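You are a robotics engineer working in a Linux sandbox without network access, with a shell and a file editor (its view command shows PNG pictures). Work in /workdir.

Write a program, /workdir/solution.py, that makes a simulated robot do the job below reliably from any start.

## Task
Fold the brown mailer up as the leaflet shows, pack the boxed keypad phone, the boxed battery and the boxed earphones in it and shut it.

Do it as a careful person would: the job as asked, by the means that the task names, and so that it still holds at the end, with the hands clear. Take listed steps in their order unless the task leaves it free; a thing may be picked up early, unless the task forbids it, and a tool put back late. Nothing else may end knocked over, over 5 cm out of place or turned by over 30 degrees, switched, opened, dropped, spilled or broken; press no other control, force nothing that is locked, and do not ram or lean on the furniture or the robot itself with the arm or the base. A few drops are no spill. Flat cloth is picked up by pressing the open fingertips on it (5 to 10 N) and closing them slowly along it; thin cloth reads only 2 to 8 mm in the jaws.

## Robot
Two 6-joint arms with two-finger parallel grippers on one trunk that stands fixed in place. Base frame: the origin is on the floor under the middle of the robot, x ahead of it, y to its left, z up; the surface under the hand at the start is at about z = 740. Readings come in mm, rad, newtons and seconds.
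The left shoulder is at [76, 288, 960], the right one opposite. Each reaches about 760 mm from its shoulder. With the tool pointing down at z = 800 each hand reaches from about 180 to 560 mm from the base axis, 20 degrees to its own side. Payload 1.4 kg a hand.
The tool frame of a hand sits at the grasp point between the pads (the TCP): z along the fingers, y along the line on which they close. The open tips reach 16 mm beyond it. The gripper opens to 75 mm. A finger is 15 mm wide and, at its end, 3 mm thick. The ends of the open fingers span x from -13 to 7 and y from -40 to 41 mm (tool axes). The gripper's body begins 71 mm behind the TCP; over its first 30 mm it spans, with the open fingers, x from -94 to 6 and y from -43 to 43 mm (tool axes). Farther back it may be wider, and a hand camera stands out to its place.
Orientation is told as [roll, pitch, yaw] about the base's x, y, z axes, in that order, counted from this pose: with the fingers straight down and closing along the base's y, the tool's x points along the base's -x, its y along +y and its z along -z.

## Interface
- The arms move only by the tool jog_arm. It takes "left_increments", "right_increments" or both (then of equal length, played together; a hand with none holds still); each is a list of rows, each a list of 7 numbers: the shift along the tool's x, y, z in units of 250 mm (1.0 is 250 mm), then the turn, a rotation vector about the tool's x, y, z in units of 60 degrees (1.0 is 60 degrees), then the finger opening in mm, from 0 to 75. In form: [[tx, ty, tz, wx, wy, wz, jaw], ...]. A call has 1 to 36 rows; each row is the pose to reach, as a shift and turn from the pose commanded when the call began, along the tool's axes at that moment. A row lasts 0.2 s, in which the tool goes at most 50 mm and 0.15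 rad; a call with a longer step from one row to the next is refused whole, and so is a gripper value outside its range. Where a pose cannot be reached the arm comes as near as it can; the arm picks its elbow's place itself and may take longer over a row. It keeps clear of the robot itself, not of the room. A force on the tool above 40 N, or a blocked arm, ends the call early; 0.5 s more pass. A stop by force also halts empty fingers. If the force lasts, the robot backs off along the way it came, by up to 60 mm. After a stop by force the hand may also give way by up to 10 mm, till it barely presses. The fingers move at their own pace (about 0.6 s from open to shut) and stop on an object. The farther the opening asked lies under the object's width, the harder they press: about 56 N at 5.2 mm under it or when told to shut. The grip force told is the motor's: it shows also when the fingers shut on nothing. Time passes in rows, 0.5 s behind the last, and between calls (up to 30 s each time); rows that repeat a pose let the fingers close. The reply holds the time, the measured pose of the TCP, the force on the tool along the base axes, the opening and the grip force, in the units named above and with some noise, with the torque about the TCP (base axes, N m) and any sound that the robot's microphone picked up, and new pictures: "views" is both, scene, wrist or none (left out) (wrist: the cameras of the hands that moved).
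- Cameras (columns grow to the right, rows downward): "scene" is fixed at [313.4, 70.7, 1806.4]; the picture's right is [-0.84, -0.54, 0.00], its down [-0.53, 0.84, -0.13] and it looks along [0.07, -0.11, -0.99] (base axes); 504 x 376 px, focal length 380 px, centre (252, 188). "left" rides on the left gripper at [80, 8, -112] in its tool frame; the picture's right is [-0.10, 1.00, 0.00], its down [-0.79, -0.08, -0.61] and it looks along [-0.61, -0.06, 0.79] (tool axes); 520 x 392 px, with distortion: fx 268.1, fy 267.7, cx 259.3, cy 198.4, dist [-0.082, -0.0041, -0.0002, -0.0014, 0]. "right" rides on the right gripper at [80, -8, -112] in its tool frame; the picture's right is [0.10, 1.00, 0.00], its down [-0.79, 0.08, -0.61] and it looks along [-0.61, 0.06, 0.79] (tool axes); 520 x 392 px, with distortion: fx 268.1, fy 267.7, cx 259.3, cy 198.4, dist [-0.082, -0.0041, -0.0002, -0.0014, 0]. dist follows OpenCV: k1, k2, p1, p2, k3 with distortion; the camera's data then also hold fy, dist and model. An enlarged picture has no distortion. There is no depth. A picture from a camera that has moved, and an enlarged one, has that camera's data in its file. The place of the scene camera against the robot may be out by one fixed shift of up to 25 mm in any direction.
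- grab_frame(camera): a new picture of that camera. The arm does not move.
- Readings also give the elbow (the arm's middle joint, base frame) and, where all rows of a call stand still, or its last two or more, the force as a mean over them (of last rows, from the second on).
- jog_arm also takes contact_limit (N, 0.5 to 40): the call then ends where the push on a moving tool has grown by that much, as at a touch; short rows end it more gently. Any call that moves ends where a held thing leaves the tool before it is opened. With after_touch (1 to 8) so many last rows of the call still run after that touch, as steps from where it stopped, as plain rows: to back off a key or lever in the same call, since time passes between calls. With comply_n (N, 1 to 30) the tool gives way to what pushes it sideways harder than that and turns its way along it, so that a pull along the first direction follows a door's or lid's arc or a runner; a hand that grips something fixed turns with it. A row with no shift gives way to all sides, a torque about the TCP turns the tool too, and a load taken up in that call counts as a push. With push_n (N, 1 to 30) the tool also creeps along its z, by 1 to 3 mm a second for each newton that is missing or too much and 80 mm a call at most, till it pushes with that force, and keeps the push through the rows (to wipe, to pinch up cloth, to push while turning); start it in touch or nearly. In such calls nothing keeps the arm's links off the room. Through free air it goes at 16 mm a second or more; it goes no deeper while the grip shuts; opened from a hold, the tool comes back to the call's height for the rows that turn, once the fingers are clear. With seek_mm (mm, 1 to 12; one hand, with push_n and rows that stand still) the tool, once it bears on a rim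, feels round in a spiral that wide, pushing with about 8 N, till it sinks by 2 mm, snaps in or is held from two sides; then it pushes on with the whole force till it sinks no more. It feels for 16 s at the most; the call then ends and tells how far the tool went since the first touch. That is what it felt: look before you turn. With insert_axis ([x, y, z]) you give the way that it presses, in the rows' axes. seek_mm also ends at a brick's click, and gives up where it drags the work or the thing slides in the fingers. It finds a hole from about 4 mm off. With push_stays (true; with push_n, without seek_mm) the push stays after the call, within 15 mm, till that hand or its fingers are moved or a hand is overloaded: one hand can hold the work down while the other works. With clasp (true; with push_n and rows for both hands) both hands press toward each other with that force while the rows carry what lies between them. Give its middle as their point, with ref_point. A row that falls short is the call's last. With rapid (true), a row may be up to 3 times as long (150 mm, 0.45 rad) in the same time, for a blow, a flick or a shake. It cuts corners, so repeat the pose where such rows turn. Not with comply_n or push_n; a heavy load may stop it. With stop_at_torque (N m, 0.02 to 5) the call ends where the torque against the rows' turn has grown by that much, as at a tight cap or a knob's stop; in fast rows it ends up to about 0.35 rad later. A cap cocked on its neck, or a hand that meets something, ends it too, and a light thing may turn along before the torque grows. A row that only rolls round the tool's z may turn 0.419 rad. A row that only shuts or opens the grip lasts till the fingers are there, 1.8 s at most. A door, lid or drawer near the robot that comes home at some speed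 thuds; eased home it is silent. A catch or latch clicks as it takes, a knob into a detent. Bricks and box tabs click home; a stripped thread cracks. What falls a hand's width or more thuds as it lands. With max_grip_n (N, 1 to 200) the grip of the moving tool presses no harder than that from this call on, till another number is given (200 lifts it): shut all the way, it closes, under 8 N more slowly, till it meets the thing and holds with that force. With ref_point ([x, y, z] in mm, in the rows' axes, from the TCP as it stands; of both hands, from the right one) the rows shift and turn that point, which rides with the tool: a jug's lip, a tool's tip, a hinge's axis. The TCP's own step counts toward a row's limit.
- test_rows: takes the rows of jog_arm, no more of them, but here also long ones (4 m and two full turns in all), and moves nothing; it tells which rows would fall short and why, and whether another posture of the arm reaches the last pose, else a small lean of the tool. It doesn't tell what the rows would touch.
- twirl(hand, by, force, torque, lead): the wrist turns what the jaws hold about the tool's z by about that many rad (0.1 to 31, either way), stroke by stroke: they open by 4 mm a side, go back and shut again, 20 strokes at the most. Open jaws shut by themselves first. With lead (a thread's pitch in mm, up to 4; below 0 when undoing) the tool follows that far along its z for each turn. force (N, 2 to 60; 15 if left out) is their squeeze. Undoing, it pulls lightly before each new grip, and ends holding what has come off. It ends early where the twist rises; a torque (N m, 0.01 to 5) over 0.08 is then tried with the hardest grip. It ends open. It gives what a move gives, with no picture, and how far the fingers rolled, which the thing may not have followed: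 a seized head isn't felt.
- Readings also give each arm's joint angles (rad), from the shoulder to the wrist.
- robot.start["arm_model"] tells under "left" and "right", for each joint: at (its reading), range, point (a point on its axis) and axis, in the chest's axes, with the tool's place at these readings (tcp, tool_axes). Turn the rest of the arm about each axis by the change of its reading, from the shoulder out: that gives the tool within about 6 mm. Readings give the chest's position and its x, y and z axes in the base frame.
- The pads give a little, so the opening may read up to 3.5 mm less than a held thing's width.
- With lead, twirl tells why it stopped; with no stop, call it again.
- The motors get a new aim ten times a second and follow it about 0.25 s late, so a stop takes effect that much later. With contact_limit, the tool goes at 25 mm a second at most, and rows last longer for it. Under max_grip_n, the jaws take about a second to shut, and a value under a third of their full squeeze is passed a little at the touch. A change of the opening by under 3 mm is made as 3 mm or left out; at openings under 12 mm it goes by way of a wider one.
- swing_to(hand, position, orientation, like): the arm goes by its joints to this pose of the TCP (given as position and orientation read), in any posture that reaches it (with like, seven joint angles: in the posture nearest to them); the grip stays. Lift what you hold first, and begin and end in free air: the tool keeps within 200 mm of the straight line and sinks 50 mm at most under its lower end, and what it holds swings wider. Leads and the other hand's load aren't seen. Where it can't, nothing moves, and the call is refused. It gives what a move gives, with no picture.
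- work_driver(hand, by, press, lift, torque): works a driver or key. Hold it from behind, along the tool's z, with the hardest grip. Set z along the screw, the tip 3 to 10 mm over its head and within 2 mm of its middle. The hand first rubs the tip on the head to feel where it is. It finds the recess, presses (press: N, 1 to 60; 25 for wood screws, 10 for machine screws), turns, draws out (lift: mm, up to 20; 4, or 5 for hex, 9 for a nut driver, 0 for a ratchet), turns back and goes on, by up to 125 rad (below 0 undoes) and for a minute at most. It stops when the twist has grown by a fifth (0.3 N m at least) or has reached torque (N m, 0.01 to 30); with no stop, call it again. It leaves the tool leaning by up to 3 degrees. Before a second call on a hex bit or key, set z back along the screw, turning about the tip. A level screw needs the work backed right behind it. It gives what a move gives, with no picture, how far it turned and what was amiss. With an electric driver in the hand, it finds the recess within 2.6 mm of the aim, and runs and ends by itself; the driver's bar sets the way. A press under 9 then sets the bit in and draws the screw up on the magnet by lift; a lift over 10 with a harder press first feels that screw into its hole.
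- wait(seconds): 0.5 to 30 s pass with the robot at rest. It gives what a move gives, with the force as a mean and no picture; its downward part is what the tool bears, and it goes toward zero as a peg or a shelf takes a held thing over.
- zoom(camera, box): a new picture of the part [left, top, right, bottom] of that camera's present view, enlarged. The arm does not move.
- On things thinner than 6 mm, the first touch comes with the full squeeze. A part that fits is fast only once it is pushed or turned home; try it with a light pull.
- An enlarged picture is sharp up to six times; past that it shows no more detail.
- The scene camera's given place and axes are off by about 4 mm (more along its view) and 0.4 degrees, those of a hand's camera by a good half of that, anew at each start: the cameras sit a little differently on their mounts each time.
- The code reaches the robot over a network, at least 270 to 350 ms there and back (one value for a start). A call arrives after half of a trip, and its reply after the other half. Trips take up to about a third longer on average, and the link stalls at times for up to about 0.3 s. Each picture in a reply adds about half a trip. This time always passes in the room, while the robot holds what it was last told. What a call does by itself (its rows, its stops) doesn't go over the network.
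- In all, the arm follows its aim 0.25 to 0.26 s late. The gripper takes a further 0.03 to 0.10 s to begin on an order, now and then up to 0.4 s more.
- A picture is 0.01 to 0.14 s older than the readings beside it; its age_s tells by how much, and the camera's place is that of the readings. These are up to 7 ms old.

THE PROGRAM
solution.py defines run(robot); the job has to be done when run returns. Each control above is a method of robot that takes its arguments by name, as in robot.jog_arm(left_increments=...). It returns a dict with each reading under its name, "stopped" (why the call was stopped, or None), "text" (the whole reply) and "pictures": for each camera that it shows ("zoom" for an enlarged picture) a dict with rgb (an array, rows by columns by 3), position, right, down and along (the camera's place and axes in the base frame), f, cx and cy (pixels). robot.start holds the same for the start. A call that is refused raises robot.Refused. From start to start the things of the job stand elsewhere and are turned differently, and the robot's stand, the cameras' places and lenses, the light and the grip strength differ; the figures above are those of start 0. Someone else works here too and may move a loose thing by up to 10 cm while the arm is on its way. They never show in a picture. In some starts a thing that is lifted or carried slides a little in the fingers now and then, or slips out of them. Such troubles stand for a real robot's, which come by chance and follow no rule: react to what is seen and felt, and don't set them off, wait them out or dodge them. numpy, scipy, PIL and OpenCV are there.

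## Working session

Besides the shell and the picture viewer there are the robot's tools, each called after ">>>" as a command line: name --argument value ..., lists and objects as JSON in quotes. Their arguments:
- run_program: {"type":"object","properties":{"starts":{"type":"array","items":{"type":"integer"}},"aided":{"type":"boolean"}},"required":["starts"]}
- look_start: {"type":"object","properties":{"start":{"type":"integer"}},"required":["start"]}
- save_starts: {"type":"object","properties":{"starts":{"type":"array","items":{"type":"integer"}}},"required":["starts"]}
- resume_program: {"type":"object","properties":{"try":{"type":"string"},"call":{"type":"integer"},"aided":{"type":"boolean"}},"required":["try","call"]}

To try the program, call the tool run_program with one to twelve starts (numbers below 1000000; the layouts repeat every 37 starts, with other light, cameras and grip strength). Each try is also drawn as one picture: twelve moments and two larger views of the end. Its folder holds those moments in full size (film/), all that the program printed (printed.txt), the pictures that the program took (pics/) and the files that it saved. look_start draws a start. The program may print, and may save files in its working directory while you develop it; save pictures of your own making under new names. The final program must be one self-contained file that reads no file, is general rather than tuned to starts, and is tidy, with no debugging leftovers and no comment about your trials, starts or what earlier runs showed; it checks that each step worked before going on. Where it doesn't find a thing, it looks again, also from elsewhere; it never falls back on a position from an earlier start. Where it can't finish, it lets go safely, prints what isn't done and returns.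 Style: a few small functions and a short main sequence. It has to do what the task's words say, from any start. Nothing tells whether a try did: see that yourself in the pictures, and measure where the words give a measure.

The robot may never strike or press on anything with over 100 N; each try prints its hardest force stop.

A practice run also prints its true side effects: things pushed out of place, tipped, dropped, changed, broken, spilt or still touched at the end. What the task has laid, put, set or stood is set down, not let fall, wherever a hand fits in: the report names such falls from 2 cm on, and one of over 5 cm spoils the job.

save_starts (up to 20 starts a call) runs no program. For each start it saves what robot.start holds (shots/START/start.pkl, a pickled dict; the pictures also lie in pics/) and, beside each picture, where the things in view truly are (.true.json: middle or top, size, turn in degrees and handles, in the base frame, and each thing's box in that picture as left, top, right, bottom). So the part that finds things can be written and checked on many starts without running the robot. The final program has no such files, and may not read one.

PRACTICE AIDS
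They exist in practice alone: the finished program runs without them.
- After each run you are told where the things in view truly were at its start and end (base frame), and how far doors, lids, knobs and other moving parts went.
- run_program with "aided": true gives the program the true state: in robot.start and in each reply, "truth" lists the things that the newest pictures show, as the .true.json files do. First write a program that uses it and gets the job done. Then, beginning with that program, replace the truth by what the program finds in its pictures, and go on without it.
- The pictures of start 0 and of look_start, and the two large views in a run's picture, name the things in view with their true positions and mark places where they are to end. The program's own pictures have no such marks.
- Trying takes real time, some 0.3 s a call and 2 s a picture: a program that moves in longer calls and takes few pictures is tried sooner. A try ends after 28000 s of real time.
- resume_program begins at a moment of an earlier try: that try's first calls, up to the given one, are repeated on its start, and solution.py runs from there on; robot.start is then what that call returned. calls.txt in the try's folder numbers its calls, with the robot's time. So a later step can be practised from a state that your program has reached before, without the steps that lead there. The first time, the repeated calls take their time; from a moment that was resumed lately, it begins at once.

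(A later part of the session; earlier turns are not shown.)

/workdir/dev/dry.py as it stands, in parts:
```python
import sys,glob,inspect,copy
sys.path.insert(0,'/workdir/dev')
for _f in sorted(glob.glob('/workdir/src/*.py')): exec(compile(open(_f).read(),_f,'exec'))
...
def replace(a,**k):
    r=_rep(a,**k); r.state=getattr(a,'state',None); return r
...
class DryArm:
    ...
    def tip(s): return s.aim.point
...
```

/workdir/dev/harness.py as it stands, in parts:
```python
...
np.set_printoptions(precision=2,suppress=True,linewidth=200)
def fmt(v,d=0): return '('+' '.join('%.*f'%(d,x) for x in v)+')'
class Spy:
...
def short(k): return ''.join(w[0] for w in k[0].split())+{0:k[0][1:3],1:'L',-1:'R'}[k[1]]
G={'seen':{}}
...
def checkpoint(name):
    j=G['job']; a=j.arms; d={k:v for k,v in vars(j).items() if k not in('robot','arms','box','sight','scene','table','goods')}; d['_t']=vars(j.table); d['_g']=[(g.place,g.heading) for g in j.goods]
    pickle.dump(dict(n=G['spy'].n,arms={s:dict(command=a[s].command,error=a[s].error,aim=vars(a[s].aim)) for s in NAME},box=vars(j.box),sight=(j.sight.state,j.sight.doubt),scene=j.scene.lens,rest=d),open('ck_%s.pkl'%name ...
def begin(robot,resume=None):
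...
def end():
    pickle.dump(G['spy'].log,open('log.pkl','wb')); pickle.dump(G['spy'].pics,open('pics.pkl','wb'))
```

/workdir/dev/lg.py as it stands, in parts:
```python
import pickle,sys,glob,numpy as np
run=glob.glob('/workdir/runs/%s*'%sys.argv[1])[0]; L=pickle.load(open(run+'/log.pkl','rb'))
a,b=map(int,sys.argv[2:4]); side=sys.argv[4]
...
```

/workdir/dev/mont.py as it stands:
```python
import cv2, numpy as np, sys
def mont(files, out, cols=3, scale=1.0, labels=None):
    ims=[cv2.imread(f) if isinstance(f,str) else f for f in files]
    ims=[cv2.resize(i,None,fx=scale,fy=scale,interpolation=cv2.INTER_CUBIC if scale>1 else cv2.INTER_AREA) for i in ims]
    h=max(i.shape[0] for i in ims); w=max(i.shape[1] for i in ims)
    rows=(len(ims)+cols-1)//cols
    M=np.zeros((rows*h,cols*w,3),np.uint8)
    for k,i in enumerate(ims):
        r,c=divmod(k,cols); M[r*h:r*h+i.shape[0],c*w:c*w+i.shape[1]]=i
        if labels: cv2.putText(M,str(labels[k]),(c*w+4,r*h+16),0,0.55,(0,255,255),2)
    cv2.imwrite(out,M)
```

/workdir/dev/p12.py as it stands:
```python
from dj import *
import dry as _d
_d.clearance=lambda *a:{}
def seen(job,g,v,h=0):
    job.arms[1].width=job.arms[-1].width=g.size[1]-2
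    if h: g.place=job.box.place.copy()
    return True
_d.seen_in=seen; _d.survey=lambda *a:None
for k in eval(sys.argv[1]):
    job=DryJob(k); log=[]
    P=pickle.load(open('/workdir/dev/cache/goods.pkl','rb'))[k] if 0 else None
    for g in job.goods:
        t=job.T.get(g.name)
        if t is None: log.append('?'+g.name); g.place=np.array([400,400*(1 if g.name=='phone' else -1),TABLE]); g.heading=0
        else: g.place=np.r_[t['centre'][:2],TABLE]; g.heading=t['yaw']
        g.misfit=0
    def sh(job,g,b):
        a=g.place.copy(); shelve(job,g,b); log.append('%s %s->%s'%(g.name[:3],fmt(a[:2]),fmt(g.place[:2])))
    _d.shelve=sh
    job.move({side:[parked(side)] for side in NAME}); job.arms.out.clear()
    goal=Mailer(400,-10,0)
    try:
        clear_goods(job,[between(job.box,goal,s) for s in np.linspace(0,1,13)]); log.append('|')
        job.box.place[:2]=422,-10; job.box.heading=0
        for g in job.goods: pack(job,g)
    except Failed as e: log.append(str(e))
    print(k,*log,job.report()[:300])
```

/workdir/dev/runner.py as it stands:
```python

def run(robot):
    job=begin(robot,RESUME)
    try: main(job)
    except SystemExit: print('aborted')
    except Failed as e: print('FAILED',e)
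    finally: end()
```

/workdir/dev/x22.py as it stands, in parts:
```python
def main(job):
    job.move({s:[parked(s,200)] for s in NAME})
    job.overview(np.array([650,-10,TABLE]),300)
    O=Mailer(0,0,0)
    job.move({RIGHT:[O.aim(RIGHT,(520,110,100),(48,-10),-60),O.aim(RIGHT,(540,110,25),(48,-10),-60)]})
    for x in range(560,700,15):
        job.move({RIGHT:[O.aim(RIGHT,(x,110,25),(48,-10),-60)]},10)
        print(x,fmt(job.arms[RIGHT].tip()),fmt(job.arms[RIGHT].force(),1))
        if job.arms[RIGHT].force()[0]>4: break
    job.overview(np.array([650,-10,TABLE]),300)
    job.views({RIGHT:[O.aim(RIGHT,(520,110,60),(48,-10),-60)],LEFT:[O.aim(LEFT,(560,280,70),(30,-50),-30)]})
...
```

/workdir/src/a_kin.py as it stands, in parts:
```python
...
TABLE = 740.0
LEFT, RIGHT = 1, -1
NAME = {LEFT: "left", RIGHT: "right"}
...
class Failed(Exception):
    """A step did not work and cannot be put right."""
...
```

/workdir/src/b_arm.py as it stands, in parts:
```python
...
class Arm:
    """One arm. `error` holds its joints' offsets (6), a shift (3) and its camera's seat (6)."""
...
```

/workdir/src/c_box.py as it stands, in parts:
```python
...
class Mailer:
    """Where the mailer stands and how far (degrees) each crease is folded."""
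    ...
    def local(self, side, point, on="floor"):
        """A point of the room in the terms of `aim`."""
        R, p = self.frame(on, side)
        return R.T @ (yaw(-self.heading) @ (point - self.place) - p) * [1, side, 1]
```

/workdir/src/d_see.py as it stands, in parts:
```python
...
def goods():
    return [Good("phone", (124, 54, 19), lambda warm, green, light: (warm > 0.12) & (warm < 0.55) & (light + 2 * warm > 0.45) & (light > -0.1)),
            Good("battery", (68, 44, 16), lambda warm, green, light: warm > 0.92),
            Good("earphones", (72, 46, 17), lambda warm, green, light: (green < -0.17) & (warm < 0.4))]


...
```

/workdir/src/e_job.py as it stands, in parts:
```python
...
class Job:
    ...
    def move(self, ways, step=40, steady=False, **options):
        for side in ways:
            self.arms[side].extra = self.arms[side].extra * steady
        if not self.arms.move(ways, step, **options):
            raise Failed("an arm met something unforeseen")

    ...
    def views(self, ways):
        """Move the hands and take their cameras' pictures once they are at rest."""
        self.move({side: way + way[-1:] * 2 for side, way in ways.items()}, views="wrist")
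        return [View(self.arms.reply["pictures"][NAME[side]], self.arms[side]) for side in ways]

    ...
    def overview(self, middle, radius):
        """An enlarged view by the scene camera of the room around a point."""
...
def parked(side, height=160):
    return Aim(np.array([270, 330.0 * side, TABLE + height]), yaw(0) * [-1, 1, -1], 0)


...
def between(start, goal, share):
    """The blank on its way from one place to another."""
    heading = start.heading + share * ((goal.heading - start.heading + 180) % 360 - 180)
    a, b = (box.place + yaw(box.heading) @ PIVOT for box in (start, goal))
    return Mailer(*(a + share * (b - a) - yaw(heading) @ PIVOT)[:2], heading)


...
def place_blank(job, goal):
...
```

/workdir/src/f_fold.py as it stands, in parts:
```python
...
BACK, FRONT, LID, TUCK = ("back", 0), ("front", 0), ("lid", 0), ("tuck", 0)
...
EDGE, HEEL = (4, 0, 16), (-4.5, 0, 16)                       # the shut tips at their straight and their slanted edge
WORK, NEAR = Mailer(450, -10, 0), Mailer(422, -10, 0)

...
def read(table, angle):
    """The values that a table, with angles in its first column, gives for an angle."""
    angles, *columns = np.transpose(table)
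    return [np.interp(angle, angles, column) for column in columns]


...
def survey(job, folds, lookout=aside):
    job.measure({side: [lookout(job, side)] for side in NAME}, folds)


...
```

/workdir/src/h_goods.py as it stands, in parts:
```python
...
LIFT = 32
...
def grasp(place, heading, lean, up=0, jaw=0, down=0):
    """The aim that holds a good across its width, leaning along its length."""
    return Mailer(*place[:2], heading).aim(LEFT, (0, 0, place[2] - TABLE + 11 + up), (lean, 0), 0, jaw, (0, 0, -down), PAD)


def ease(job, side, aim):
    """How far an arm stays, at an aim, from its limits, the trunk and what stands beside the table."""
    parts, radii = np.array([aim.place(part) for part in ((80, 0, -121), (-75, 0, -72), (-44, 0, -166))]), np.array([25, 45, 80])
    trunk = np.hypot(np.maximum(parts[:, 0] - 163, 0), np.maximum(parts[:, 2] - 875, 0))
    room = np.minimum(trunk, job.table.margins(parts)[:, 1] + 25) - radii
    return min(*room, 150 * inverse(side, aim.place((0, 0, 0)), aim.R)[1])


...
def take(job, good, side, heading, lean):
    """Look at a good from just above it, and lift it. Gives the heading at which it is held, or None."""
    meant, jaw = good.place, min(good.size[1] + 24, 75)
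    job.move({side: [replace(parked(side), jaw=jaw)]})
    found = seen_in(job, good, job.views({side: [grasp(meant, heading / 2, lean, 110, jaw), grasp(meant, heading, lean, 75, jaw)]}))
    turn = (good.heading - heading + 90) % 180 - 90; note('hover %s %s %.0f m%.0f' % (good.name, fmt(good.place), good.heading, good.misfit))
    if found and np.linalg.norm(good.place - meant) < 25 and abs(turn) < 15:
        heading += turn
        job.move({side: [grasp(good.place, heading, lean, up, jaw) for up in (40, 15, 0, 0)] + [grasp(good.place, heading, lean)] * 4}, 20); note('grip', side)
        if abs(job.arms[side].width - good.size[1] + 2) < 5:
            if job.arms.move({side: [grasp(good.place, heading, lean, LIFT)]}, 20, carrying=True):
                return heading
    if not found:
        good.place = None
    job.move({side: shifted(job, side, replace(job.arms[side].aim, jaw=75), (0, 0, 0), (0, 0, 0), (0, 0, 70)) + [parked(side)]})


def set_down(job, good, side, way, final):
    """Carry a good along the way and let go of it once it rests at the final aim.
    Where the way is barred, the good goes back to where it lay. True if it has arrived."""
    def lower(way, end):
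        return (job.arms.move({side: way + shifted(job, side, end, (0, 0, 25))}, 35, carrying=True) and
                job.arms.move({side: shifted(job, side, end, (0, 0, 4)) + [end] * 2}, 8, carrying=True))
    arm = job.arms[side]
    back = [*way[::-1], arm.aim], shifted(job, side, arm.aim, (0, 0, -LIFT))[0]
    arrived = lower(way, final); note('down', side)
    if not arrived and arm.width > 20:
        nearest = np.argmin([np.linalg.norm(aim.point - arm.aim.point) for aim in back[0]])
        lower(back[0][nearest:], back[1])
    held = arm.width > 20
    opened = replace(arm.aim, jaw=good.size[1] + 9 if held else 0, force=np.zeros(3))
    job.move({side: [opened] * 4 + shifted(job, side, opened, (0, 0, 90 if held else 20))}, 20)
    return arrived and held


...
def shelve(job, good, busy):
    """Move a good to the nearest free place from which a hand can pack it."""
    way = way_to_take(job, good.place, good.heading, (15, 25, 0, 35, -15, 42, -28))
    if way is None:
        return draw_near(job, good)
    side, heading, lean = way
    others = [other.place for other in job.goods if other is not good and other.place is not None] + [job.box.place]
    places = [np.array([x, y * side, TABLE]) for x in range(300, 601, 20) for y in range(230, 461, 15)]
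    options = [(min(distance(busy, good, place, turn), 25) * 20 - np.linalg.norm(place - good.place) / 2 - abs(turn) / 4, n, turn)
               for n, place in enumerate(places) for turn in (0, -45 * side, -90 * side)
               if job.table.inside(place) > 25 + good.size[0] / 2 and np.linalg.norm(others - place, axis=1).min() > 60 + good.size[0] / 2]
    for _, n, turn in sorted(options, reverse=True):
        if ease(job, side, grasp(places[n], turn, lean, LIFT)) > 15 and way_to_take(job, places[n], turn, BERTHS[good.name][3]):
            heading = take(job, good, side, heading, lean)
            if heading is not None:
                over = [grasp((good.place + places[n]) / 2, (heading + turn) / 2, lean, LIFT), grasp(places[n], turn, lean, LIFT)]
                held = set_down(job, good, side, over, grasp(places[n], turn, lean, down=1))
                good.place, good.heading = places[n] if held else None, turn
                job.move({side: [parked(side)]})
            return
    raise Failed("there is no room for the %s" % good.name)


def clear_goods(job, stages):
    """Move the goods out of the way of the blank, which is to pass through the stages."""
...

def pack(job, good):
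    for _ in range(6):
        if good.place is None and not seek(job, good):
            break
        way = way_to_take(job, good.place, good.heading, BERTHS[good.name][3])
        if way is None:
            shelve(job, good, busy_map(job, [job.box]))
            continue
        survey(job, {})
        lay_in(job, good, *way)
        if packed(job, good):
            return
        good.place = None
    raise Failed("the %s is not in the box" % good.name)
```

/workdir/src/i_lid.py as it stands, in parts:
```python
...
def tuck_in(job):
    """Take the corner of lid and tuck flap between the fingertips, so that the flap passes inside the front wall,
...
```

```bash
cd /workdir && python - <<'E'
s=open('src/h_goods.py').read()
s=s.replace("job.views({side: [grasp(meant, heading / 2, lean, 110, jaw), grasp(meant, heading, lean, 75, jaw)]}))",
 "job.views({side: [halfway, grasp(meant, heading, lean, 75, jaw)]}))")
s=s.replace("""    job.move({side: [replace(parked(side), jaw=jaw)]})
    found =""","""    halfway = grasp((meant + [330, 330 * side, TABLE]) / 2, heading / 2, lean / 2, 110, jaw)
    job.move({side: [replace(parked(side), jaw=jaw)]})
    found =""")
s=s.replace("(0, 0, 90 if held else 20))}, 20)","(0, 0, 75 if held else 20))}, 20)")
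s=s.replace("if ease(job, side, grasp(places[n], turn, lean, LIFT)) > 15 and way_to_take","if min(ease(job, side, grasp(places[n], turn, lean, up)) for up in (0, 75)) > 15 and way_to_take")
open('src/h_goods.py','w').write(s)

s=open('src/i_lid.py').read()
s+='''

def shut(job):
    for _ in range(4):
        tuck_in(job)
        if job.box.angle[LID] > 78:
            return
        survey(job, {LID: (-10, 70), TUCK: (40, 110)}, above)
    raise Failed("the lid does not stay shut")
'''
open('src/i_lid.py','w').write(s)
open('src/j_main.py','w').write('''

# ---------------------------------------------------------------- the job

def lay_out(job):
    """Move the goods aside and slide the blank in front of the robot."""
    clear_goods(job, [between(job.box, FLAT, share) for share in np.linspace(0, 1, 13)])
    place_blank(job, FLAT)


STEPS = [
    ("finding the mailer", calibrate),
    ("laying it out", lay_out),
    ("raising the back wall", raise_wall, BACK),
    ("sliding the mailer to the work place", centre),
    ("raising the front wall", raise_wall, FRONT),
    ("folding the left ears", fold_ears, LEFT),
    ("folding the right ears", fold_ears, RIGHT),
    ("folding the left wall", fold_side, LEFT),
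    ("folding the right wall", fold_side, RIGHT),
    ("packing the phone", pack, 0),
    ("packing the battery", pack, 1),
    ("packing the earphones", pack, 2),
    ("folding the tuck flap", fold_tuck),
    ("folding the left wing", fold_wing, LEFT),
    ("folding the right wing", fold_wing, RIGHT),
    ("shutting the lid", shut)]
''')
s=open('src/f_fold.py').read()
s=s.replace("WORK, NEAR = Mailer(450, -10, 0), Mailer(422, -10, 0)","FLAT, WORK, NEAR = (Mailer(x, -10, 0) for x in (400, 450, 422))")
open('src/f_fold.py','w').write(s)
s=open('src/h_goods.py').read()
s=s.replace("def pack(job, good):\n","def pack(job, number):\n    good = job.goods[number]\n")
open('src/h_goods.py','w').write(s)

s=open('dev/harness.py').read()
s=s.replace("def fmt(v,d=0)","def say(*a): open('notes.txt','a').write(' '.join(map(str,a))+'\\n')\ndef fmt(v,d=0)",1).replace(" print("," say(").replace(";print(",";say(")
s=s.replace("say('== checkpoint',name,G['spy'].n,'t=%.0f'%G['spy'].last.get('time',0))","say('== checkpoint',name,G['spy'].n,'t=%.0f'%G['spy'].last.get('time',0)); print(name+':%d'%G['spy'].n,end=' ')")
open('dev/harness.py','w').write(s)
open('dev/full.py','w').write('''
def main(job):
    for n,(name,step,*a) in enumerate(STEPS):
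        if FIRST<=n<=LAST:
            say('##',n,name); step(job,*a); checkpoint('s%d'%n)
    job.overview(job.box.place,250)
FIRST,LAST=0,99
RESUME=None
''')
open('dev/runner.py','w').write('''
def run(robot):
    job=begin(robot,RESUME)
    try: main(job)
    except SystemExit: print('aborted')
    except Failed as e: print('FAILED',e,G['spy'].n); say('FAILED',e)
    finally: end()
''')
E
grep -n "print\|say" dev/harness.py | cut -c1-150; sed -i 's/for g in job.goods: pack(job,g)/for g in range(3): pack(job,g)/' dev/p12.py; cd dev; python p12.py "[1,2,3,7,11,29,34]"
```

```text
5:np.set_printoptions(precision=2,suppress=True,linewidth=200)
6:def say(*a): open('notes.txt','a').write(' '.join(map(str,a))+'\n')
14:                if 'reach' in key or 'sound' in key or 'heard' in key: say('  !',s.n,key[:22],str(r[key])[:110])
15:            if r.get('stopped'): say('  STOP',s.n,r['stopped'][:100])
37:    say(G['spy'].n,tag,*['%s%s F%s%s'%(NAME[s][0],fmt(box.local(s,arms[s].tip())),fmt(yaw(-box.heading)@arms[s].force()*[1,s,1],1),' w%.0f'%arms[s]
42:    say(G['spy'].n,' see',n,fmt(b.place[:2],1),'%.1f'%b.heading,'/%s %d'%(fmt(P[0][:2]),P[1]) if P else '',' '.join('%s=%.1f/%s'%(short(f),b.angle[
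46:    pickle.dump(dict(n=G['spy'].n,arms={s:dict(command=a[s].command,error=a[s].error,aim=vars(a[s].aim)) for s in NAME},box=vars(j.box),sight=(j.si
1 bat (425 -171)->(420 -335) ear (296 -182)->(520 -350) | set_down:103 r m0.19[4:far+0]
2 | ear (254 -331)->(340 -350) set_down:103 r m0.19[4:q4+0]
3 pho (340 376)->(340 380) bat (298 -237)->(340 -335) ear (544 -175)->(580 -305) | 
7 pho (426 388)->(420 395) bat (370 -238)->(380 -335) ear (557 -141)->(501 -224) ear (501 -224)->(500 -350) | 
11 pho (504 367)->(500 380) bat (416 -261)->(420 -335) | ear (632 -224)->(560 -350) views:17 r m0.14[1:q6+0] | take:80 r m0.14[0:q6+0] | take:82 r m0.14[0:q6+0] | lower:93 r m0.18[0:q6+0]
29 pho (584 281)->(485 295) bat (367 -325)->(360 -335) ear (507 -222)->(500 -350) pho (485 295)->(480 380) | 
34 bat (212 -262)->(340 -335) ear (372 -238)->(440 -350) | pho (284 423)->(320 425) views:17 r m0.14[1:trunk+0] | take:80 r m0.14[0:trunk+0] | set_down:103 r m0.19[4:q4+0]
```

```bash
cd /workdir && ./mk full
```

```text
(no output)
```

>>> run_program --starts '[12,0,9]' --aided true

```text
start 12: the program ran to its end; ended at 1043 s after 521 calls; force stops 0; side effects: none; picture: runs/063_start12/film.png
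truly, at the start (base frame, mm): brown mailer middle [401.0, 78.0, 741.0], turned -88.0 degrees; boxed keypad phone middle [392.0, 409.0, 749.0], turned 149.0 degrees; brown mailer inside top [405.0, 78.0, 743.0], turned -88.0 degrees; boxed battery middle [447.0, -202.0, 748.0], turned 6.0 degrees; boxed earphones middle [554.0, -300.0, 748.0], turned 20.0 degrees; brown mailer front wall middle [311.0, 75.0, 741.0], turned to 0.0 degrees (shut 90.0, open 0.0); brown mailer left front ear middle [308.0, 196.0, 741.0], turned to -0.0 degrees (shut 90.0, open 0.0); brown mailer right front ear middle [317.0, -46.0, 741.0], turned to -0.0 degrees (shut 90.0, open 0.0); brown mailer right inner wall middle [408.0, -121.0, 741.0], turned to 0.0 degrees (shut 90.0, open 0.0); brown mailer right wall top middle [407.0, -87.0, 741.0], turned to 0.0 degrees (shut 90.0, open 0.0); brown mailer left outer wall middle [397.0, 208.0, 741.0], turned to -0.0 degrees (shut 90.0, open 0.0); brown mailer right outer wall middle [406.0, -52.0, 741.0], turned to -0.0 degrees (shut 90.0, open 0.0); brown mailer left wall top middle [396.0, 243.0, 741.0], turned to 0.0 degrees (shut 90.0, open 0.0); brown mailer left inner wall middle [395.0, 277.0, 741.0], turned to 0.0 degrees (shut 90.0, open 0.0); brown mailer left back ear middle [486.0, 202.0, 741.0], turned to 0.0 degrees (shut 90.0, open 0.0); brown mailer back wall middle [492.0, 81.0, 741.0], turned to -0.0 degrees (shut 90.0, open 0.0)
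truly, at the end (base frame, mm): brown mailer middle [420.0, -10.0, 741.0], turned -90.0 degrees; boxed keypad phone middle [431.0, -6.0, 752.0], turned 89.0 degrees; brown mailer inside top [424.0, -10.0, 743.0], turned -90.0 degrees; boxed battery middle [417.0, 24.0, 770.0], turned 1.0 degrees; boxed earphones middle [577.0, -334.0, 748.0], turned 0.0 degrees; brown mailer right lid wing middle [482.0, -120.0, 863.0], turned to 1.0 degrees (shut 90.0, open 0.0); brown mailer left lid wing middle [481.0, 101.0, 863.0], turned to 1.1 degrees (shut 90.0, open 0.0); brown mailer right wall top middle [421.0, -105.0, 805.0], turned to 83.4 degrees (shut 90.0, open 0.0); brown mailer left wall top middle [420.0, 86.0, 805.0], turned to 82.2 degrees (shut 90.0, open 0.0); brown mailer right outer wall middle [421.0, -108.0, 773.0], turned to 89.6 degrees (shut 90.0, open 0.0); brown mailer left outer wall middle [420.0, 89.0, 773.0], turned to 89.6 degrees (shut 90.0, open 0.0); brown mailer right inner wall middle [421.0, -101.0, 774.0], turned to 95.9 degrees (shut 90.0, open 0.0); brown mailer left inner wall middle [420.0, 82.0, 774.0], turned to 97.1 degrees (shut 90.0, open 0.0); brown mailer lid middle [482.0, -9.0, 862.0], turned to -1.5 degrees (shut 90.0, open 0.0); brown mailer tuck flap middle [486.0, -9.0, 947.0], turned to -0.5 degrees (shut 90.0, open 0.0); brown mailer front wall middle [361.0, -10.0, 773.0], turned to 89.4 degrees (shut 90.0, open 0.0)
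truly, parts that move: brown mailer front wall turns from 90 (shut) to 0 (open) degrees: 0 at the start, 0 to 159.7 on the way, 89.4 at the end; brown mailer left front ear turns from 90 (shut) to 0 (open) degrees: -0 at the start, -73.2 to 154.2 on the way, 89.5 at the end; brown mailer right front ear turns from 90 (shut) to 0 (open) degrees: -0 at the start, -73.2 to 154.1 on the way, 89.5 at the end; brown mailer right inner wall turns from 90 (shut) to 0 (open) degrees: 0 at the start, 0 to 106.5 on the way, 95.9 at the end; brown mailer right wall top turns from 90 (shut) to 0 (open) degrees: 0 at the start, -0.1 to 99.2 on the way, 83.4 at the end; brown mailer left outer wall turns from 90 (shut) to 0 (open) degrees: -0 at the start, -6.9 to 90.4 on the way, 89.6 at the end; brown mailer right outer wall turns from 90 (shut) to 0 (open) degrees: -0 at the start, -0.1 to 90.4 on the way, 89.6 at the end; brown mailer left wall top turns from 90 (shut) to 0 (open) degrees: 0 at the start, -0.1 to 98.3 on the way, 82.2 at the end
s0:8 s1:43 s2:116 s3:119 s4:195 s5:269 s6:322 s7:382 s8:440 s9:452 FAILED the battery is not in the box 521

start 0: the program ran to its end; ended at 747 s after 379 calls; force stops 0; side effects: none; picture: runs/063_start0/film.png
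truly, at the start (base frame, mm): brown mailer middle [556.0, -79.0, 741.0], turned 58.0 degrees; boxed keypad phone middle [357.0, 338.0, 749.0], turned -62.0 degrees; brown mailer inside top [552.0, -76.0, 743.0], turned 58.0 degrees; boxed battery middle [449.0, -376.0, 748.0], turned 73.0 degrees; boxed earphones middle [305.0, -235.0, 748.0], turned 156.0 degrees; brown mailer tuck flap middle [332.0, 63.0, 741.0], turned to -0.0 degrees (shut 90.0, open 0.0); brown mailer lid middle [404.0, 18.0, 741.0], turned to -0.0 degrees (shut 90.0, open 0.0); brown mailer left lid wing middle [344.0, -75.0, 741.0], turned to 0.0 degrees (shut 90.0, open 0.0); brown mailer right lid wing middle [463.0, 111.0, 741.0], turned to 0.0 degrees (shut 90.0, open 0.0); brown mailer back wall middle [479.0, -30.0, 741.0], turned to -0.0 degrees (shut 90.0, open 0.0); brown mailer left inner wall middle [449.0, -247.0, 741.0], turned to 0.0 degrees (shut 90.0, open 0.0); brown mailer left back ear middle [415.0, -133.0, 741.0], turned to 0.0 degrees (shut 90.0, open 0.0); brown mailer left wall top middle [467.0, -218.0, 741.0], turned to 0.0 degrees (shut 90.0, open 0.0); brown mailer right back ear middle [545.0, 72.0, 741.0], turned to 0.0 degrees (shut 90.0, open 0.0); brown mailer left outer wall middle [486.0, -188.0, 741.0], turned to -0.0 degrees (shut 90.0, open 0.0); brown mailer left front ear middle [566.0, -229.0, 741.0], turned to -0.0 degrees (shut 90.0, open 0.0)
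truly, at the end (base frame, mm): brown mailer middle [414.0, -1.0, 741.0], turned -94.0 degrees; boxed keypad phone middle [354.0, 370.0, 749.0], turned -179.0 degrees; brown mailer inside top [418.0, -1.0, 743.0], turned -94.0 degrees; boxed battery middle [449.0, -376.0, 748.0], turned 73.0 degrees; boxed earphones middle [342.0, -346.0, 748.0], turned -180.0 degrees; brown mailer left wall top middle [425.0, 136.0, 794.0], turned to 48.1 degrees (shut 90.0, open 0.0); brown mailer right lid wing middle [472.0, -116.0, 862.0], turned to 0.1 degrees (shut 90.0, open 0.0); brown mailer left inner wall middle [423.0, 107.0, 808.0], turned to 60.1 degrees (shut 90.0, open 0.0); brown mailer left lid wing middle [489.0, 104.0, 862.0], turned to 1.3 degrees (shut 90.0, open 0.0); brown mailer lid middle [481.0, -6.0, 862.0], turned to 0.6 degrees (shut 90.0, open 0.0); brown mailer left outer wall middle [423.0, 117.0, 766.0], turned to 51.0 degrees (shut 90.0, open 0.0); brown mailer right front ear middle [374.0, -97.0, 772.0], turned to 80.2 degrees (shut 90.0, open 0.0); brown mailer left front ear middle [389.0, 98.0, 772.0], turned to 86.5 degrees (shut 90.0, open 0.0); brown mailer right back ear middle [442.0, -103.0, 773.0], turned to 79.1 degrees (shut 90.0, open 0.0); brown mailer tuck flap middle [486.0, -6.0, 947.0], turned to 0.1 degrees (shut 90.0, open 0.0); brown mailer left back ear middle [457.0, 94.0, 773.0], turned to 83.7 degrees (shut 90.0, open 0.0)
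truly, parts that move: brown mailer tuck flap turns from 90 (shut) to 0 (open) degrees: -0 at the start, -0 to 0.1 on the way, 0.1 at the end; brown mailer lid turns from 90 (shut) to 0 (open) degrees: -0 at the start, -0.2 to 8.9 on the way, 0.6 at the end; brown mailer left lid wing turns from 90 (shut) to 0 (open) degrees: 0 at the start, 0 to 13.9 on the way, 1.3 at the end; brown mailer right lid wing turns from 90 (shut) to 0 (open) degrees: 0 at the start, 0 to 0.2 on the way, 0.1 at the end; brown mailer back wall turns from 90 (shut) to 0 (open) degrees: -0 at the start, -0 to 149.1 on the way, 86.1 at the end; brown mailer left inner wall turns from 90 (shut) to 0 (open) degrees: 0 at the start, 0 to 112.3 on the way, 60.1 at the end; brown mailer left back ear turns from 90 (shut) to 0 (open) degrees: 0 at the start, -30 to 152.8 on the way, 83.7 at the end; brown mailer left wall top turns from 90 (shut) to 0 (open) degrees: 0 at the start, -0.2 to 89.3 on the way, 48.1 at the end
s0:8 s1:53 s2:124 s3:130 s4:202 s5:255 s6:307 FAILED the tabs of the left wall do not lock 379

start 9: the program ran to its end; ended at 268 s after 117 calls; force stops 0; side effects: post mailer left dust is still touched; picture: runs/063_start9/film.png
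truly, at the start (base frame, mm): brown mailer middle [388.0, 102.0, 741.0], turned 124.0 degrees; boxed keypad phone middle [486.0, 363.0, 749.0], turned 77.0 degrees; brown mailer inside top [385.0, 100.0, 743.0], turned 124.0 degrees; boxed battery middle [366.0, -229.0, 748.0], turned 166.0 degrees; boxed earphones middle [512.0, -364.0, 748.0], turned 63.0 degrees; brown mailer left lid wing middle [302.0, -90.0, 741.0], turned to 0.0 degrees (shut 90.0, open 0.0); brown mailer left back ear middle [383.0, -48.0, 741.0], turned to 0.0 degrees (shut 90.0, open 0.0); brown mailer lid middle [240.0, 1.0, 741.0], turned to -0.0 degrees (shut 90.0, open 0.0); brown mailer right back ear middle [246.0, 152.0, 741.0], turned to 0.0 degrees (shut 90.0, open 0.0); brown mailer right outer wall middle [314.0, 210.0, 741.0], turned to -0.0 degrees (shut 90.0, open 0.0); brown mailer tuck flap middle [170.0, -47.0, 741.0], turned to -0.0 degrees (shut 90.0, open 0.0); brown mailer right wall top middle [295.0, 238.0, 741.0], turned to 0.0 degrees (shut 90.0, open 0.0); brown mailer back wall middle [313.0, 51.0, 741.0], turned to -0.0 degrees (shut 90.0, open 0.0); brown mailer right inner wall middle [275.0, 267.0, 741.0], turned to 0.0 degrees (shut 90.0, open 0.0); brown mailer left outer wall middle [461.0, -5.0, 741.0], turned to -0.0 degrees (shut 90.0, open 0.0); brown mailer left wall top middle [481.0, -34.0, 741.0], turned to 0.0 degrees (shut 90.0, open 0.0)
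truly, at the end (base frame, mm): brown mailer middle [399.0, -7.0, 742.0], turned -97.0 degrees; boxed keypad phone middle [479.0, 375.0, 749.0], turned 0.0 degrees; brown mailer inside top [403.0, -7.0, 743.0], turned -97.0 degrees; boxed battery middle [371.0, -336.0, 748.0], turned 179.0 degrees; boxed earphones middle [512.0, -364.0, 748.0], turned 63.0 degrees; brown mailer right wall top middle [379.0, -170.0, 742.0], turned to 0.8 degrees (shut 90.0, open 0.0); brown mailer right inner wall middle [375.0, -204.0, 742.0], turned to 0.0 degrees (shut 90.0, open 0.0); brown mailer right outer wall middle [383.0, -136.0, 742.0], turned to -0.0 degrees (shut 90.0, open 0.0); brown mailer left back ear middle [493.0, 103.0, 764.0], turned to 13.3 degrees (shut 90.0, open 0.0); brown mailer left lid wing middle [569.0, 83.0, 813.0], turned to -1.6 degrees (shut 90.0, open 0.0); brown mailer back wall middle [483.0, -17.0, 761.0], turned to 37.1 degrees (shut 90.0, open 0.0); brown mailer right back ear middle [467.0, -137.0, 760.0], turned to -0.2 degrees (shut 90.0, open 0.0); brown mailer lid middle [554.0, -26.0, 813.0], turned to -1.6 degrees (shut 90.0, open 0.0); brown mailer right front ear middle [296.0, -116.0, 742.0], turned to 1.2 degrees (shut 90.0, open 0.0); brown mailer left outer wall middle [415.0, 122.0, 742.0], turned to 0.0 degrees (shut 90.0, open 0.0); brown mailer left wall top middle [420.0, 157.0, 742.0], turned to 1.0 degrees (shut 90.0, open 0.0)
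truly, parts that move: brown mailer left lid wing turns from 90 (shut) to 0 (open) degrees: 0 at the start, -2 to 10.7 on the way, -1.6 at the end; brown mailer left back ear turns from 90 (shut) to 0 (open) degrees: 0 at the start, 0 to 34.9 on the way, 13.3 at the end; brown mailer lid turns from 90 (shut) to 0 (open) degrees: -0 at the start, -1.6 to 8.3 on the way, -1.6 at the end; brown mailer right back ear turns from 90 (shut) to 0 (open) degrees: 0 at the start, -0.2 to 0.4 on the way, -0.2 at the end; brown mailer right outer wall turns from 90 (shut) to 0 (open) degrees: -0 at the start, -0.1 to 1.3 on the way, -0 at the end; brown mailer tuck flap turns from 90 (shut) to 0 (open) degrees: -0 at the start, -0 to 0.3 on the way, 0.2 at the end; brown mailer right wall top turns from 90 (shut) to 0 (open) degrees: 0 at the start, -0.1 to 0.8 on the way, 0.8 at the end; brown mailer back wall turns from 90 (shut) to 0 (open) degrees: -0 at the start, -0 to 116.2 on the way, 37.1 at the end
s0:8 s1:50 FAILED an arm met something unforeseen 117
```

```bash
cd /workdir && for d in runs/063_*; do echo $d; ls -l --time-style=full-iso $d | awk '{print $7,$9}' | cut -c1-8,19- | sort | tr '\n' ' '; ls $d/pics/*.png | wc -l; done; head -5 runs/063_start12/calls.txt; python - <<'E'
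import os,glob
for d in sorted(glob.glob('/workdir/runs/06[01]*')): print(d,[ (f,int(os.path.getmtime(d+'/'+f))%10000) for f in os.listdir(d)])
E
```

```text
runs/063_start0
  00:00:00 calls.txt 00:00:00 film.png 19:53:35 solution.py 19:54:32 ck_s0.pkl 19:59:02 ck_s1.pkl 20:05:13 ck_s2.pkl 20:06:03 ck_s3.pkl 20:10:49 ck_s4.pkl 20:16:31 ck_s5.pkl 20:21:20 ck_s6.pkl 20:28:17 pics 20:28:53 log.pkl 20:28:53 notes.txt 20:28:53 pics.pkl 20:28:53 printed.txt 20:29:30 film 61
runs/063_start12
  00:00:00 calls.txt 00:00:00 film.png 19:53:36 solution.py 19:54:35 ck_s0.pkl 19:57:09 ck_s1.pkl 20:03:20 ck_s2.pkl 20:03:51 ck_s3.pkl 20:09:01 ck_s4.pkl 20:16:54 ck_s5.pkl 20:22:25 ck_s6.pkl 20:29:09 ck_s7.pkl 20:35:40 ck_s8.pkl 20:36:31 ck_s9.pkl 20:41:30 pics 20:41:34 log.pkl 20:41:34 notes.txt 20:41:34 pics.pkl 20:41:34 printed.txt 20:42:36 film 135
runs/063_start9
  00:00:00 calls.txt 00:00:00 film.png 19:53:35 solution.py 19:54:32 ck_s0.pkl 19:58:50 ck_s1.pkl 20:02:30 pics 20:04:14 log.pkl 20:04:14 notes.txt 20:04:14 pics.pkl 20:04:14 printed.txt 20:04:55 film 37
1 4.5 s jog_arm
2 5.2 s zoom
3 7.6 s jog_arm
4 10.4 s jog_arm
5 12.6 s jog_arm
/workdir/runs/060_start30 [('film', 3142), ('ck_creased.pkl', 2374), ('calls.txt', 0), ('ck_wings.pkl', 2836), ('solution.py', 2193), ('pics.pkl', 3055), ('printed.txt', 3055), ('pics', 3054), ('log.pkl', 3055), ('film.png', 0)]
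/workdir/runs/061_start30 [('film', 4282), ('calls.txt', 0), ('solution.py', 3363), ('pics.pkl', 4217), ('printed.txt', 4213), ('pics', 4217), ('log.pkl', 4217), ('film.png', 0)]
```

```bash
cd /workdir && sed -n '/## 9/,$p' runs/063_start12/notes.txt | head -30; echo; sed -n '/## 7/,$p' runs/063_start0/notes.txt | cut -c1-220| head -40; echo; sed -n '/## 2/,$p' runs/063_start9/notes.txt | cut -c1-220
```

```text
## 9 packing the phone
441  see 426 (417.2 -11.6) 0.3 /(422 -11) 0 
443 hover phone (389 408 740) 149 m6  iR=96
444 grip l(-27 421 12) F(0.1 -0.1 -0.8) w54  
447 down l(9 1 24) F(1.3 -0.8 -3.6) w54  
== checkpoint s9 452 t=876
## 10 packing the battery
453  see 438 (413.4 -10.3) 1.4 /(418 -10) 1 
455 hover battery (433 -335 740) 180 m2 M(418 -10) h1 t0 
456 grip r(11 326 12) F(0.6 -0.1 -1.3) w43  
459 down r(-1 -32 36) F(0.7 -0.3 -2.3) w43  
470  see 446 (412.4 -10.3) 1.4 /(418 -10) 1 
472 hover battery (431 -7 740) 178 m19  lid=-2.7
481  see 463 (412.5 -10.4) 1.5 /(419 -10) 1 
483 hover battery (432 -8 740) 179 m21 M(419 -10) h1 t0 
492  see 457 (413.2 -9.6) 1.4 /(419 -10) 1 
494 hover battery (433 -8 740) 178 m21  
503  see 474 (413.5 -9.8) 1.0 /(419 -10) 1 
505 hover battery (433 -6 740) 177 m20  
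514  see 469 (413.9 -9.3) 0.9 /(420 -10) 0 
516 hover battery (434 -8 740) 0 m22 M(420 -10) h0 t0 
FAILED the battery is not in the box

## 7 folding the left wall
311  see 263 (428.4 -10.5) -0.5 /(423 -6) 0 bac=76.2/76.4
321 square l(48 122 118) F(-1.7 0.2 -0.6) r(-61 48 36) F(-0.1 -1.5 -12.0) w2 M(423 -5) h0 t2 wL=5.8 fro=92.3 bac=92.3
322 off l(73 184 118) F(0.2 0.1 0.6) M(423 -5) h0 t0 fro=90 wL=1.5 bac=87.9
325 lifted l(-34 147 115) F(-0.4 -1.3 0.2) w56 r(-61 48 36) F(-0.1 -1.6 -11.9) w2 M(423 -6) h0 t0 iL=8.8 rL=20.5 feL=86.5 oL=52 beL=82.1
327  see 255 (428.0 -7.0) -0.5 /(423 -6) 0 oL=21.8/None rL=10.5/9.3
329 under l(-22 213 36) F(0.6 -0.8 -0.3)  iL=1 rL=9.3 oL=21.4 feL=81.5 bac=83.7 beL=79.4
341 88 25 l(-22 82 115) F(0.0 -0.7 -0.3)  iL=4.7 rL=15.4 feL=89.4 oL=87.9 beL=89.1
349 90 90 l(-20 47 68) F(0.7 -0.1 -3.6) w58 M(423 -5) h0 t0 rL=84.1 iL=12.7 oL=85 bac=81.9
354 90 130 l(-20 52 37) F(-0.6 1.5 -1.7) w46  iL=48.8 oL=87.9 bac=83.2
357 90 160 l(-22 72 23) F(0.0 1.2 -3.0) w28  iL=72.3 oL=88.9 rL=89.3
359 7 l(-21 91 23) F(1.2 0.4 -2.5) w9  iL=112.3 oL=90 rL=67.7
360 up l(-23 90 89) F(0.3 0.5 0.4) w20  iL=60.1 rL=50.8 feL=86.7 oL=51.1 beL=81.6
362  see 358 (427.3 -9.0) -0.2 /(423 -5) 0 
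364 on l(-8 80 71) F(-0.3 0.3 -5.0) r(-12 -77 17) F(0.7 -1.4 -1.4)  iL=63.4 rL=53.2 oL=55 beL=91.5
365 push l(-9 79 69) F(0.2 -1.2 -10.2) r(-11 -91 21) F(0.7 -5.1 -2.3)  
368  see 372 (427.2 -9.1) -0.2 /(423 -5) 0 
370 on l(-9 80 71) F(0.4 -0.8 -5.8) r(-12 -77 16) F(0.2 -0.5 -0.8)  oL=53.8 beL=89
371 push l(-11 79 68) F(0.2 -1.8 -14.9) r(-11 -92 22) F(0.5 -6.5 -2.0)  iL=66.5 rL=51.1
374  see 397 (426.7 -8.7) -0.2 /(423 -5) 0 
376 on l(-8 81 70) F(0.3 -1.1 -6.1) r(-13 -76 16) F(0.3 -0.9 -1.4)  iL=64 rL=53.8
377 push l(-13 80 66) F(0.1 -2.4 -19.9) r(-14 -99 24) F(0.3 -6.3 -0.3) M(414 -1) h-4 t0 iL=75.6 rL=43.4 bac=85.8
FAILED the tabs of the left wall do not lock

## 2 raising the back wall
57  see 201 (398.5 -5.5) -4.8 /(395 -7) -5 beL=11.8/12.5
61 3 l(108 95 7) F(0.9 -4.3 3.4) w75 M(396 -7) h-6 t0 beL=31 bac=5.3
71 pried l(83 89 46) F(-4.5 -4.9 4.3) w75 M(398 -8) h-7 t0 beL=22 bac=70.5
73  see 131 (401.3 -6.6) -6.3 /(398 -8) -7 bac=28.9/28.8 beL=13.8/14.9
80 55 l(143 108 97) F(1.6 -2.2 1.6) r(-32 28 4) F(2.4 -0.4 -16.0)  wL=7.9 beL=14.9 bac=52 lid=2.6
83 75 l(101 108 119) F(-0.7 -1.4 0.4) r(-32 28 4) F(2.8 -0.5 -14.3)  wL=10 bac=68.1 lid=5.1
86 95 l(54 108 126) F(-1.4 -0.7 -0.5) r(-32 27 4) F(3.4 -0.7 -11.6)  wL=6.4 bac=90.1
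90 122 l(-3 107 111) F(-2.0 -0.8 -2.0) r(-31 27 6) F(3.6 -0.9 -10.0) M(398 -8) h-7 t1 wL=8.2 bac=116.2 lid=8.3 oR=1.3 oL=-5.5 rL=3.8
92  see 139 (400.1 -6.7) -6.3 /(398 -8) -7 bac=55.1/55.3 beL=11.4/13.3 beR=-1.5/-0.2
100 75 l(113 100 115) F(2.0 3.2 -1.1) r(8 159 2) F(1.0 -2.6 -14.3) M(398 -7) h-7 t0 wL=-0.9 oR=-0.1 lid=0.2 bac=49.7
104 95 l(112 100 112) F(-2.1 4.2 -0.9) r(8 159 2) F(1.0 -2.6 -14.3)  oL=0
108 122 l(109 94 106) F(0.3 5.3 -1.6) r(8 159 2) F(1.0 -2.6 -14.3)  bac=47.6
112 132 l(102 85 92) F(1.7 4.8 -1.0) r(8 159 2) F(1.0 -2.6 -14.3) M(399 -7) h-7 t0 bac=42.6
116 142 l(91 65 79) F(0.6 8.6 1.3) r(8 159 2) F(1.0 -2.6 -14.3)  bac=39.2 rL=1.1
  STOP 117 stopped in row 2 (left hand): the arm was blocked (hand on something outside); the commanded pose is
FAILED an arm met something unforeseen
```

```bash
cd /workdir && cat > dev/tr.py <<'E'
# python dev/tr.py RUN from to side panels... : tip in the TRUE box frame (uses the last checkpoint's arm errors)
import sys,glob,pickle,os
sys.path.insert(0,'/workdir/dev')
from dry import *
run=glob.glob('/workdir/runs/%s*'%sys.argv[1].replace(':','_start'))[0]; L=pickle.load(open(run+'/log.pkl','rb'))
a,b=map(int,sys.argv[2:4]); sides=[{'l':1,'r':-1}[c] for c in sys.argv[4]]
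cks=sorted((pickle.load(open(f,'rb')) for f in glob.glob(run+'/ck_*.pkl')),key=lambda d:abs(d['n']-a)); ck=cks[0]
TN={'front wall':'front','back wall':'back','lid':'lid','tuck flap':'tuck','front ear':'front ear','back ear':'back ear','outer wall':'outer','wall top':'rim','inner wall':'inner','lid wing':'wing'}
def angles(r):
    out={}
    for t in r.get('truth') or []:
        if 'now' in t:
            w=t['name'].split()[2:]; s={'left':1,'right':-1}.get(w[0],0); out[short((TN[' '.join(w[abs(s):])],s))]=t['now']
    return out
box=Mailer(0,0,0); vars(box).update(ck['box'])
for r in L:
    if a<=r['n']<=b and 'left_position' in r:
        s=''
        for side in sides:
            arm=Arm(side,r); arm.error=ck['arms'][side]['error']; arm.read(r,True)
            s+=' %s%s w%.0f'%(NAME[side][0],fmt(box.local(side,arm.tip())),arm.width)
        A=angles(r); M=[t for t in r.get('truth') or [] if t['name']=='brown mailer']
        print(r['n'],'%.0fs'%r['time'],s,' '.join('%s=%s'%(k,A.get(k)) for k in sys.argv[5:]),'M%s %d'%(fmt(M[0]['centre'][:2]),(M[0]['yaw']+270)%360-180) if M else '',r.get('heard') or '')
E
python dev/tr.py 063:9 92 101 l bac lid wL; python dev/tr.py 063:0 349 360 l oL rL iL bac;  sed -n '/## 7/,/## 9/p' runs/063_start12/notes.txt | cut -c1-200; ls -l --time-style=full-iso runs/048_start30 | awk '{print $7,$9}' | cut -c1-8,19- | sort | tr '\n' ' '; tail -1 runs/048_start30/calls.txt
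```

```text
92 231s  l(-17 190 172) w0 bac=55.3 lid=1.0 wL=None M(398 -8) -7 
93 234s  l(-18 190 171) w0 bac=55.3 lid=1.0 wL=None M(398 -8) -7 
94 240s  l(143 169 82) w0 bac=None lid=None wL=1.4 M(398 -8) -7 
95 242s  l(135 104 115) w0 bac=54.7 lid=0.8 wL=1.2 M(398 -8) -7 
96 244s  l(124 104 113) w0 bac=50.1 lid=0.2 wL=-0.8 M(398 -8) -7 
97 245s  l(121 95 115) w0 bac=49.7 lid=0.2 wL=-0.9 M(398 -8) -7 
98 246s  l(121 95 115) w0 bac=49.7 lid=0.2 wL=-0.9 M(398 -8) -7 
99 247s  l(121 95 115) w0 bac=49.7 lid=0.2 wL=-0.9 M(398 -7) -7 
100 248s  l(121 95 115) w0 bac=49.7 lid=0.2 wL=-0.9 M(398 -7) -7 
101 250s  l(120 94 112) w0 bac=49.4 lid=0.1 wL=-0.9 M(398 -7) -7 
349 678s  l(-19 79 60) w58 oL=85.0 rL=84.1 iL=12.7 bac=81.9 M(423 -5) 0 
350 679s  l(-20 78 55) w55 oL=86.7 rL=79.2 iL=28.9 bac=82.2 M(423 -5) 0 
351 680s  l(-20 80 42) w51 oL=87.7 rL=82.8 iL=44.5 bac=82.7 M(423 -5) 0 
352 681s  l(-19 78 37) w46 oL=87.9 rL=84.0 iL=48.2 bac=82.9 M(423 -5) 0 
353 682s  l(-20 78 36) w46 oL=87.9 rL=84.5 iL=48.7 bac=83.1 M(423 -5) 0 
354 683s  l(-20 79 36) w46 oL=87.9 rL=84.8 iL=48.8 bac=83.2 M(423 -5) 0 
355 684s  l(-21 83 33) w40 oL=88.2 rL=86.8 iL=55.5 bac=83.5 M(423 -5) 0 
356 686s  l(-21 87 29) w34 oL=88.6 rL=87.8 iL=64.4 bac=83.8 M(423 -5) 0 
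357 687s  l(-22 89 23) w28 oL=88.9 rL=89.3 iL=72.3 bac=84.0 M(423 -5) 0 
358 689s  l(-22 93 24) w13 oL=89.5 rL=71.4 iL=102.7 bac=84.1 M(423 -5) 0 
359 690s  l(-22 95 23) w9 oL=90.0 rL=67.7 iL=112.3 bac=84.1 M(423 -5) 0 
360 693s  l(-23 94 89) w20 oL=51.1 rL=50.8 iL=60.1 bac=None M(423 -5) 0 
## 7 folding the left wall
326  see 255 (420.4 -10.1) -0.3 /(422 -9) -1 bac=77.3/77.1
336 square l(48 122 119) F(-1.0 -0.7 -0.5) r(-60 47 38) F(-0.1 -1.6 -12.5) w2 M(422 -9) h0 t2 wL=5.6 fro=92 bac=92.3
337 off l(74 185 117) F(0.2 0.0 0.3) M(422 -9) h0 t0 fro=89.8 wL=1.4 bac=88.8 lid=1.4
340 lifted l(-35 146 116) F(-0.3 -1.1 0.2) w56 r(-60 47 38) F(-0.0 -1.6 -12.5) w2 M(422 -9) h-1 t0 iL=8 rL=8.8 feL=87.3 oL=58.9 bac=86.2 beL=85.2
342  see 252 (419.7 -7.0) -0.2 /(422 -9) -1 oL=25.6/None rL=2.3/0.9
344 under l(-21 213 44) F(0.8 -2.1 -1.1)  iL=1 rL=0.9 oL=25.4 feL=82.8 beL=83.2
356 88 25 l(-23 83 115) F(0.3 -1.6 -1.0)  iL=6.6 rL=7.9 feL=90 oL=90.4 beL=90 bac=84.9
363 90 90 l(-20 47 67) F(0.2 0.2 -3.0) w58  iL=11.9 rL=85.5 feL=89.1 oL=84 beL=88.6
367 90 130 l(-21 55 37) F(-0.2 0.8 -2.4) w46  iL=36.1 rL=98 oL=88.5 bac=87
371 90 160 l(-21 71 24) F(0.2 1.0 -3.1) w27  iL=61.3
373 7 l(-20 92 24) F(0.6 0.4 -2.3) w9 M(424 -7) h0 t0 iL=107.3 rL=72.9 fro=88.4
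374 up l(-23 93 86) F(-0.6 0.2 2.0) w20  rL=78.9 iL=100.3
376  see 487 (420.1 -8.2) 0.1 /(424 -8) 0 
  ! 378 heard click, click
378 on l(-13 83 65) F(0.5 -1.3 -5.2) r(-13 -77 15) F(0.2 -0.5 -0.4) M(424 -8) h0 t0 rL=80.7 iL=98.6 bac=87.9
379 push l(-14 82 63) F(0.3 -2.0 -10.0) r(-11 -92 20) F(0.1 -3.8 -0.9)  rL=81.9
382  see 468 (420.0 -7.1) 0.2 /(424 -8) 0 
== checkpoint s7 382 t=731
## 8 folding the right wall
386  see 253 (418.2 -8.6) 0.6 /(422 -9) 0 bac=88.7/88.1
393 square r(47 122 118) F(-1.6 0.2 -0.1) l(-60 50 38) F(0.0 -1.8 -12.7) w2 M(421 -9) h0 t2 wR=9.6 fro=91.2 iL=97.2 bac=91.2
394 off r(73 185 117) F(-0.1 0.1 0.4) M(421 -9) h0 t1 wR=1.2
397 lifted r(-33 146 116) F(-0.4 -1.0 0.6) w56 l(-60 50 37) F(0.0 -1.6 -12.7) w2 M(421 -9) h0 t0 fro=89.5 iR=8.6 rR=17.9 feR=86.7 oR=54.6
399  see 257 (418.7 -12.9) -0.0 /(421 -9) 0 oR=22.8/None rR=9.9/8.1
401 under r(-21 213 38) F(-0.1 -0.7 -0.4)  iR=1 rR=8.1 oR=22.8 feR=82 bac=88.3
413 88 25 r(-23 82 114) F(-0.5 0.2 -0.0)  iR=4.5 rR=13.2 feR=89.5 oR=89.4
420 90 90 r(-22 48 67) F(-1.1 0.5 0.1) w58  iR=8.8 rR=89.2 oR=82.5 beR=88.8
425 90 130 r(-22 52 35) F(-0.4 1.0 -0.7) w46  iR=33.6 rR=98 oR=88.4
429 90 160 r(-21 71 23) F(0.3 1.1 -2.6) w27  iR=58.9 oR=90.2 rR=99.2
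431 7 r(-20 93 23) F(1.0 0.1 -2.5) w9 M(423 -10) h0 t0 iR=106.5 rR=73.7
432 up r(-21 91 89) F(-0.0 0.3 0.8) w20  rR=79.7 iR=99.5
434  see 431 (417.6 -9.8) 0.3 /(422 -10) 0 
  ! 436 heard click, click
436 on r(-14 82 63) F(0.2 -0.4 -4.4) l(-13 -75 17) F(0.6 -1.7 -2.1) M(422 -10) h0 t0 rR=81.8 iR=97.5
437 push r(-14 82 62) F(0.2 -1.3 -8.9) l(-13 -97 24) F(0.2 -2.9 -1.0) M(422 -11) h0 t0 rR=83.2
440  see 427 (417.0 -11.1) 0.3 /(422 -11) 0 
== checkpoint s8 440 t=845
## 9 packing the phone
  00:00:00 calls.txt 00:00:00 film.png 16:38:15 solution.py 16:38:47 printed.txt 16:38:49 log.pkl 16:38:49 pics 16:38:49 pics.pkl 16:39:36 film 357 681.9 s zoom
```

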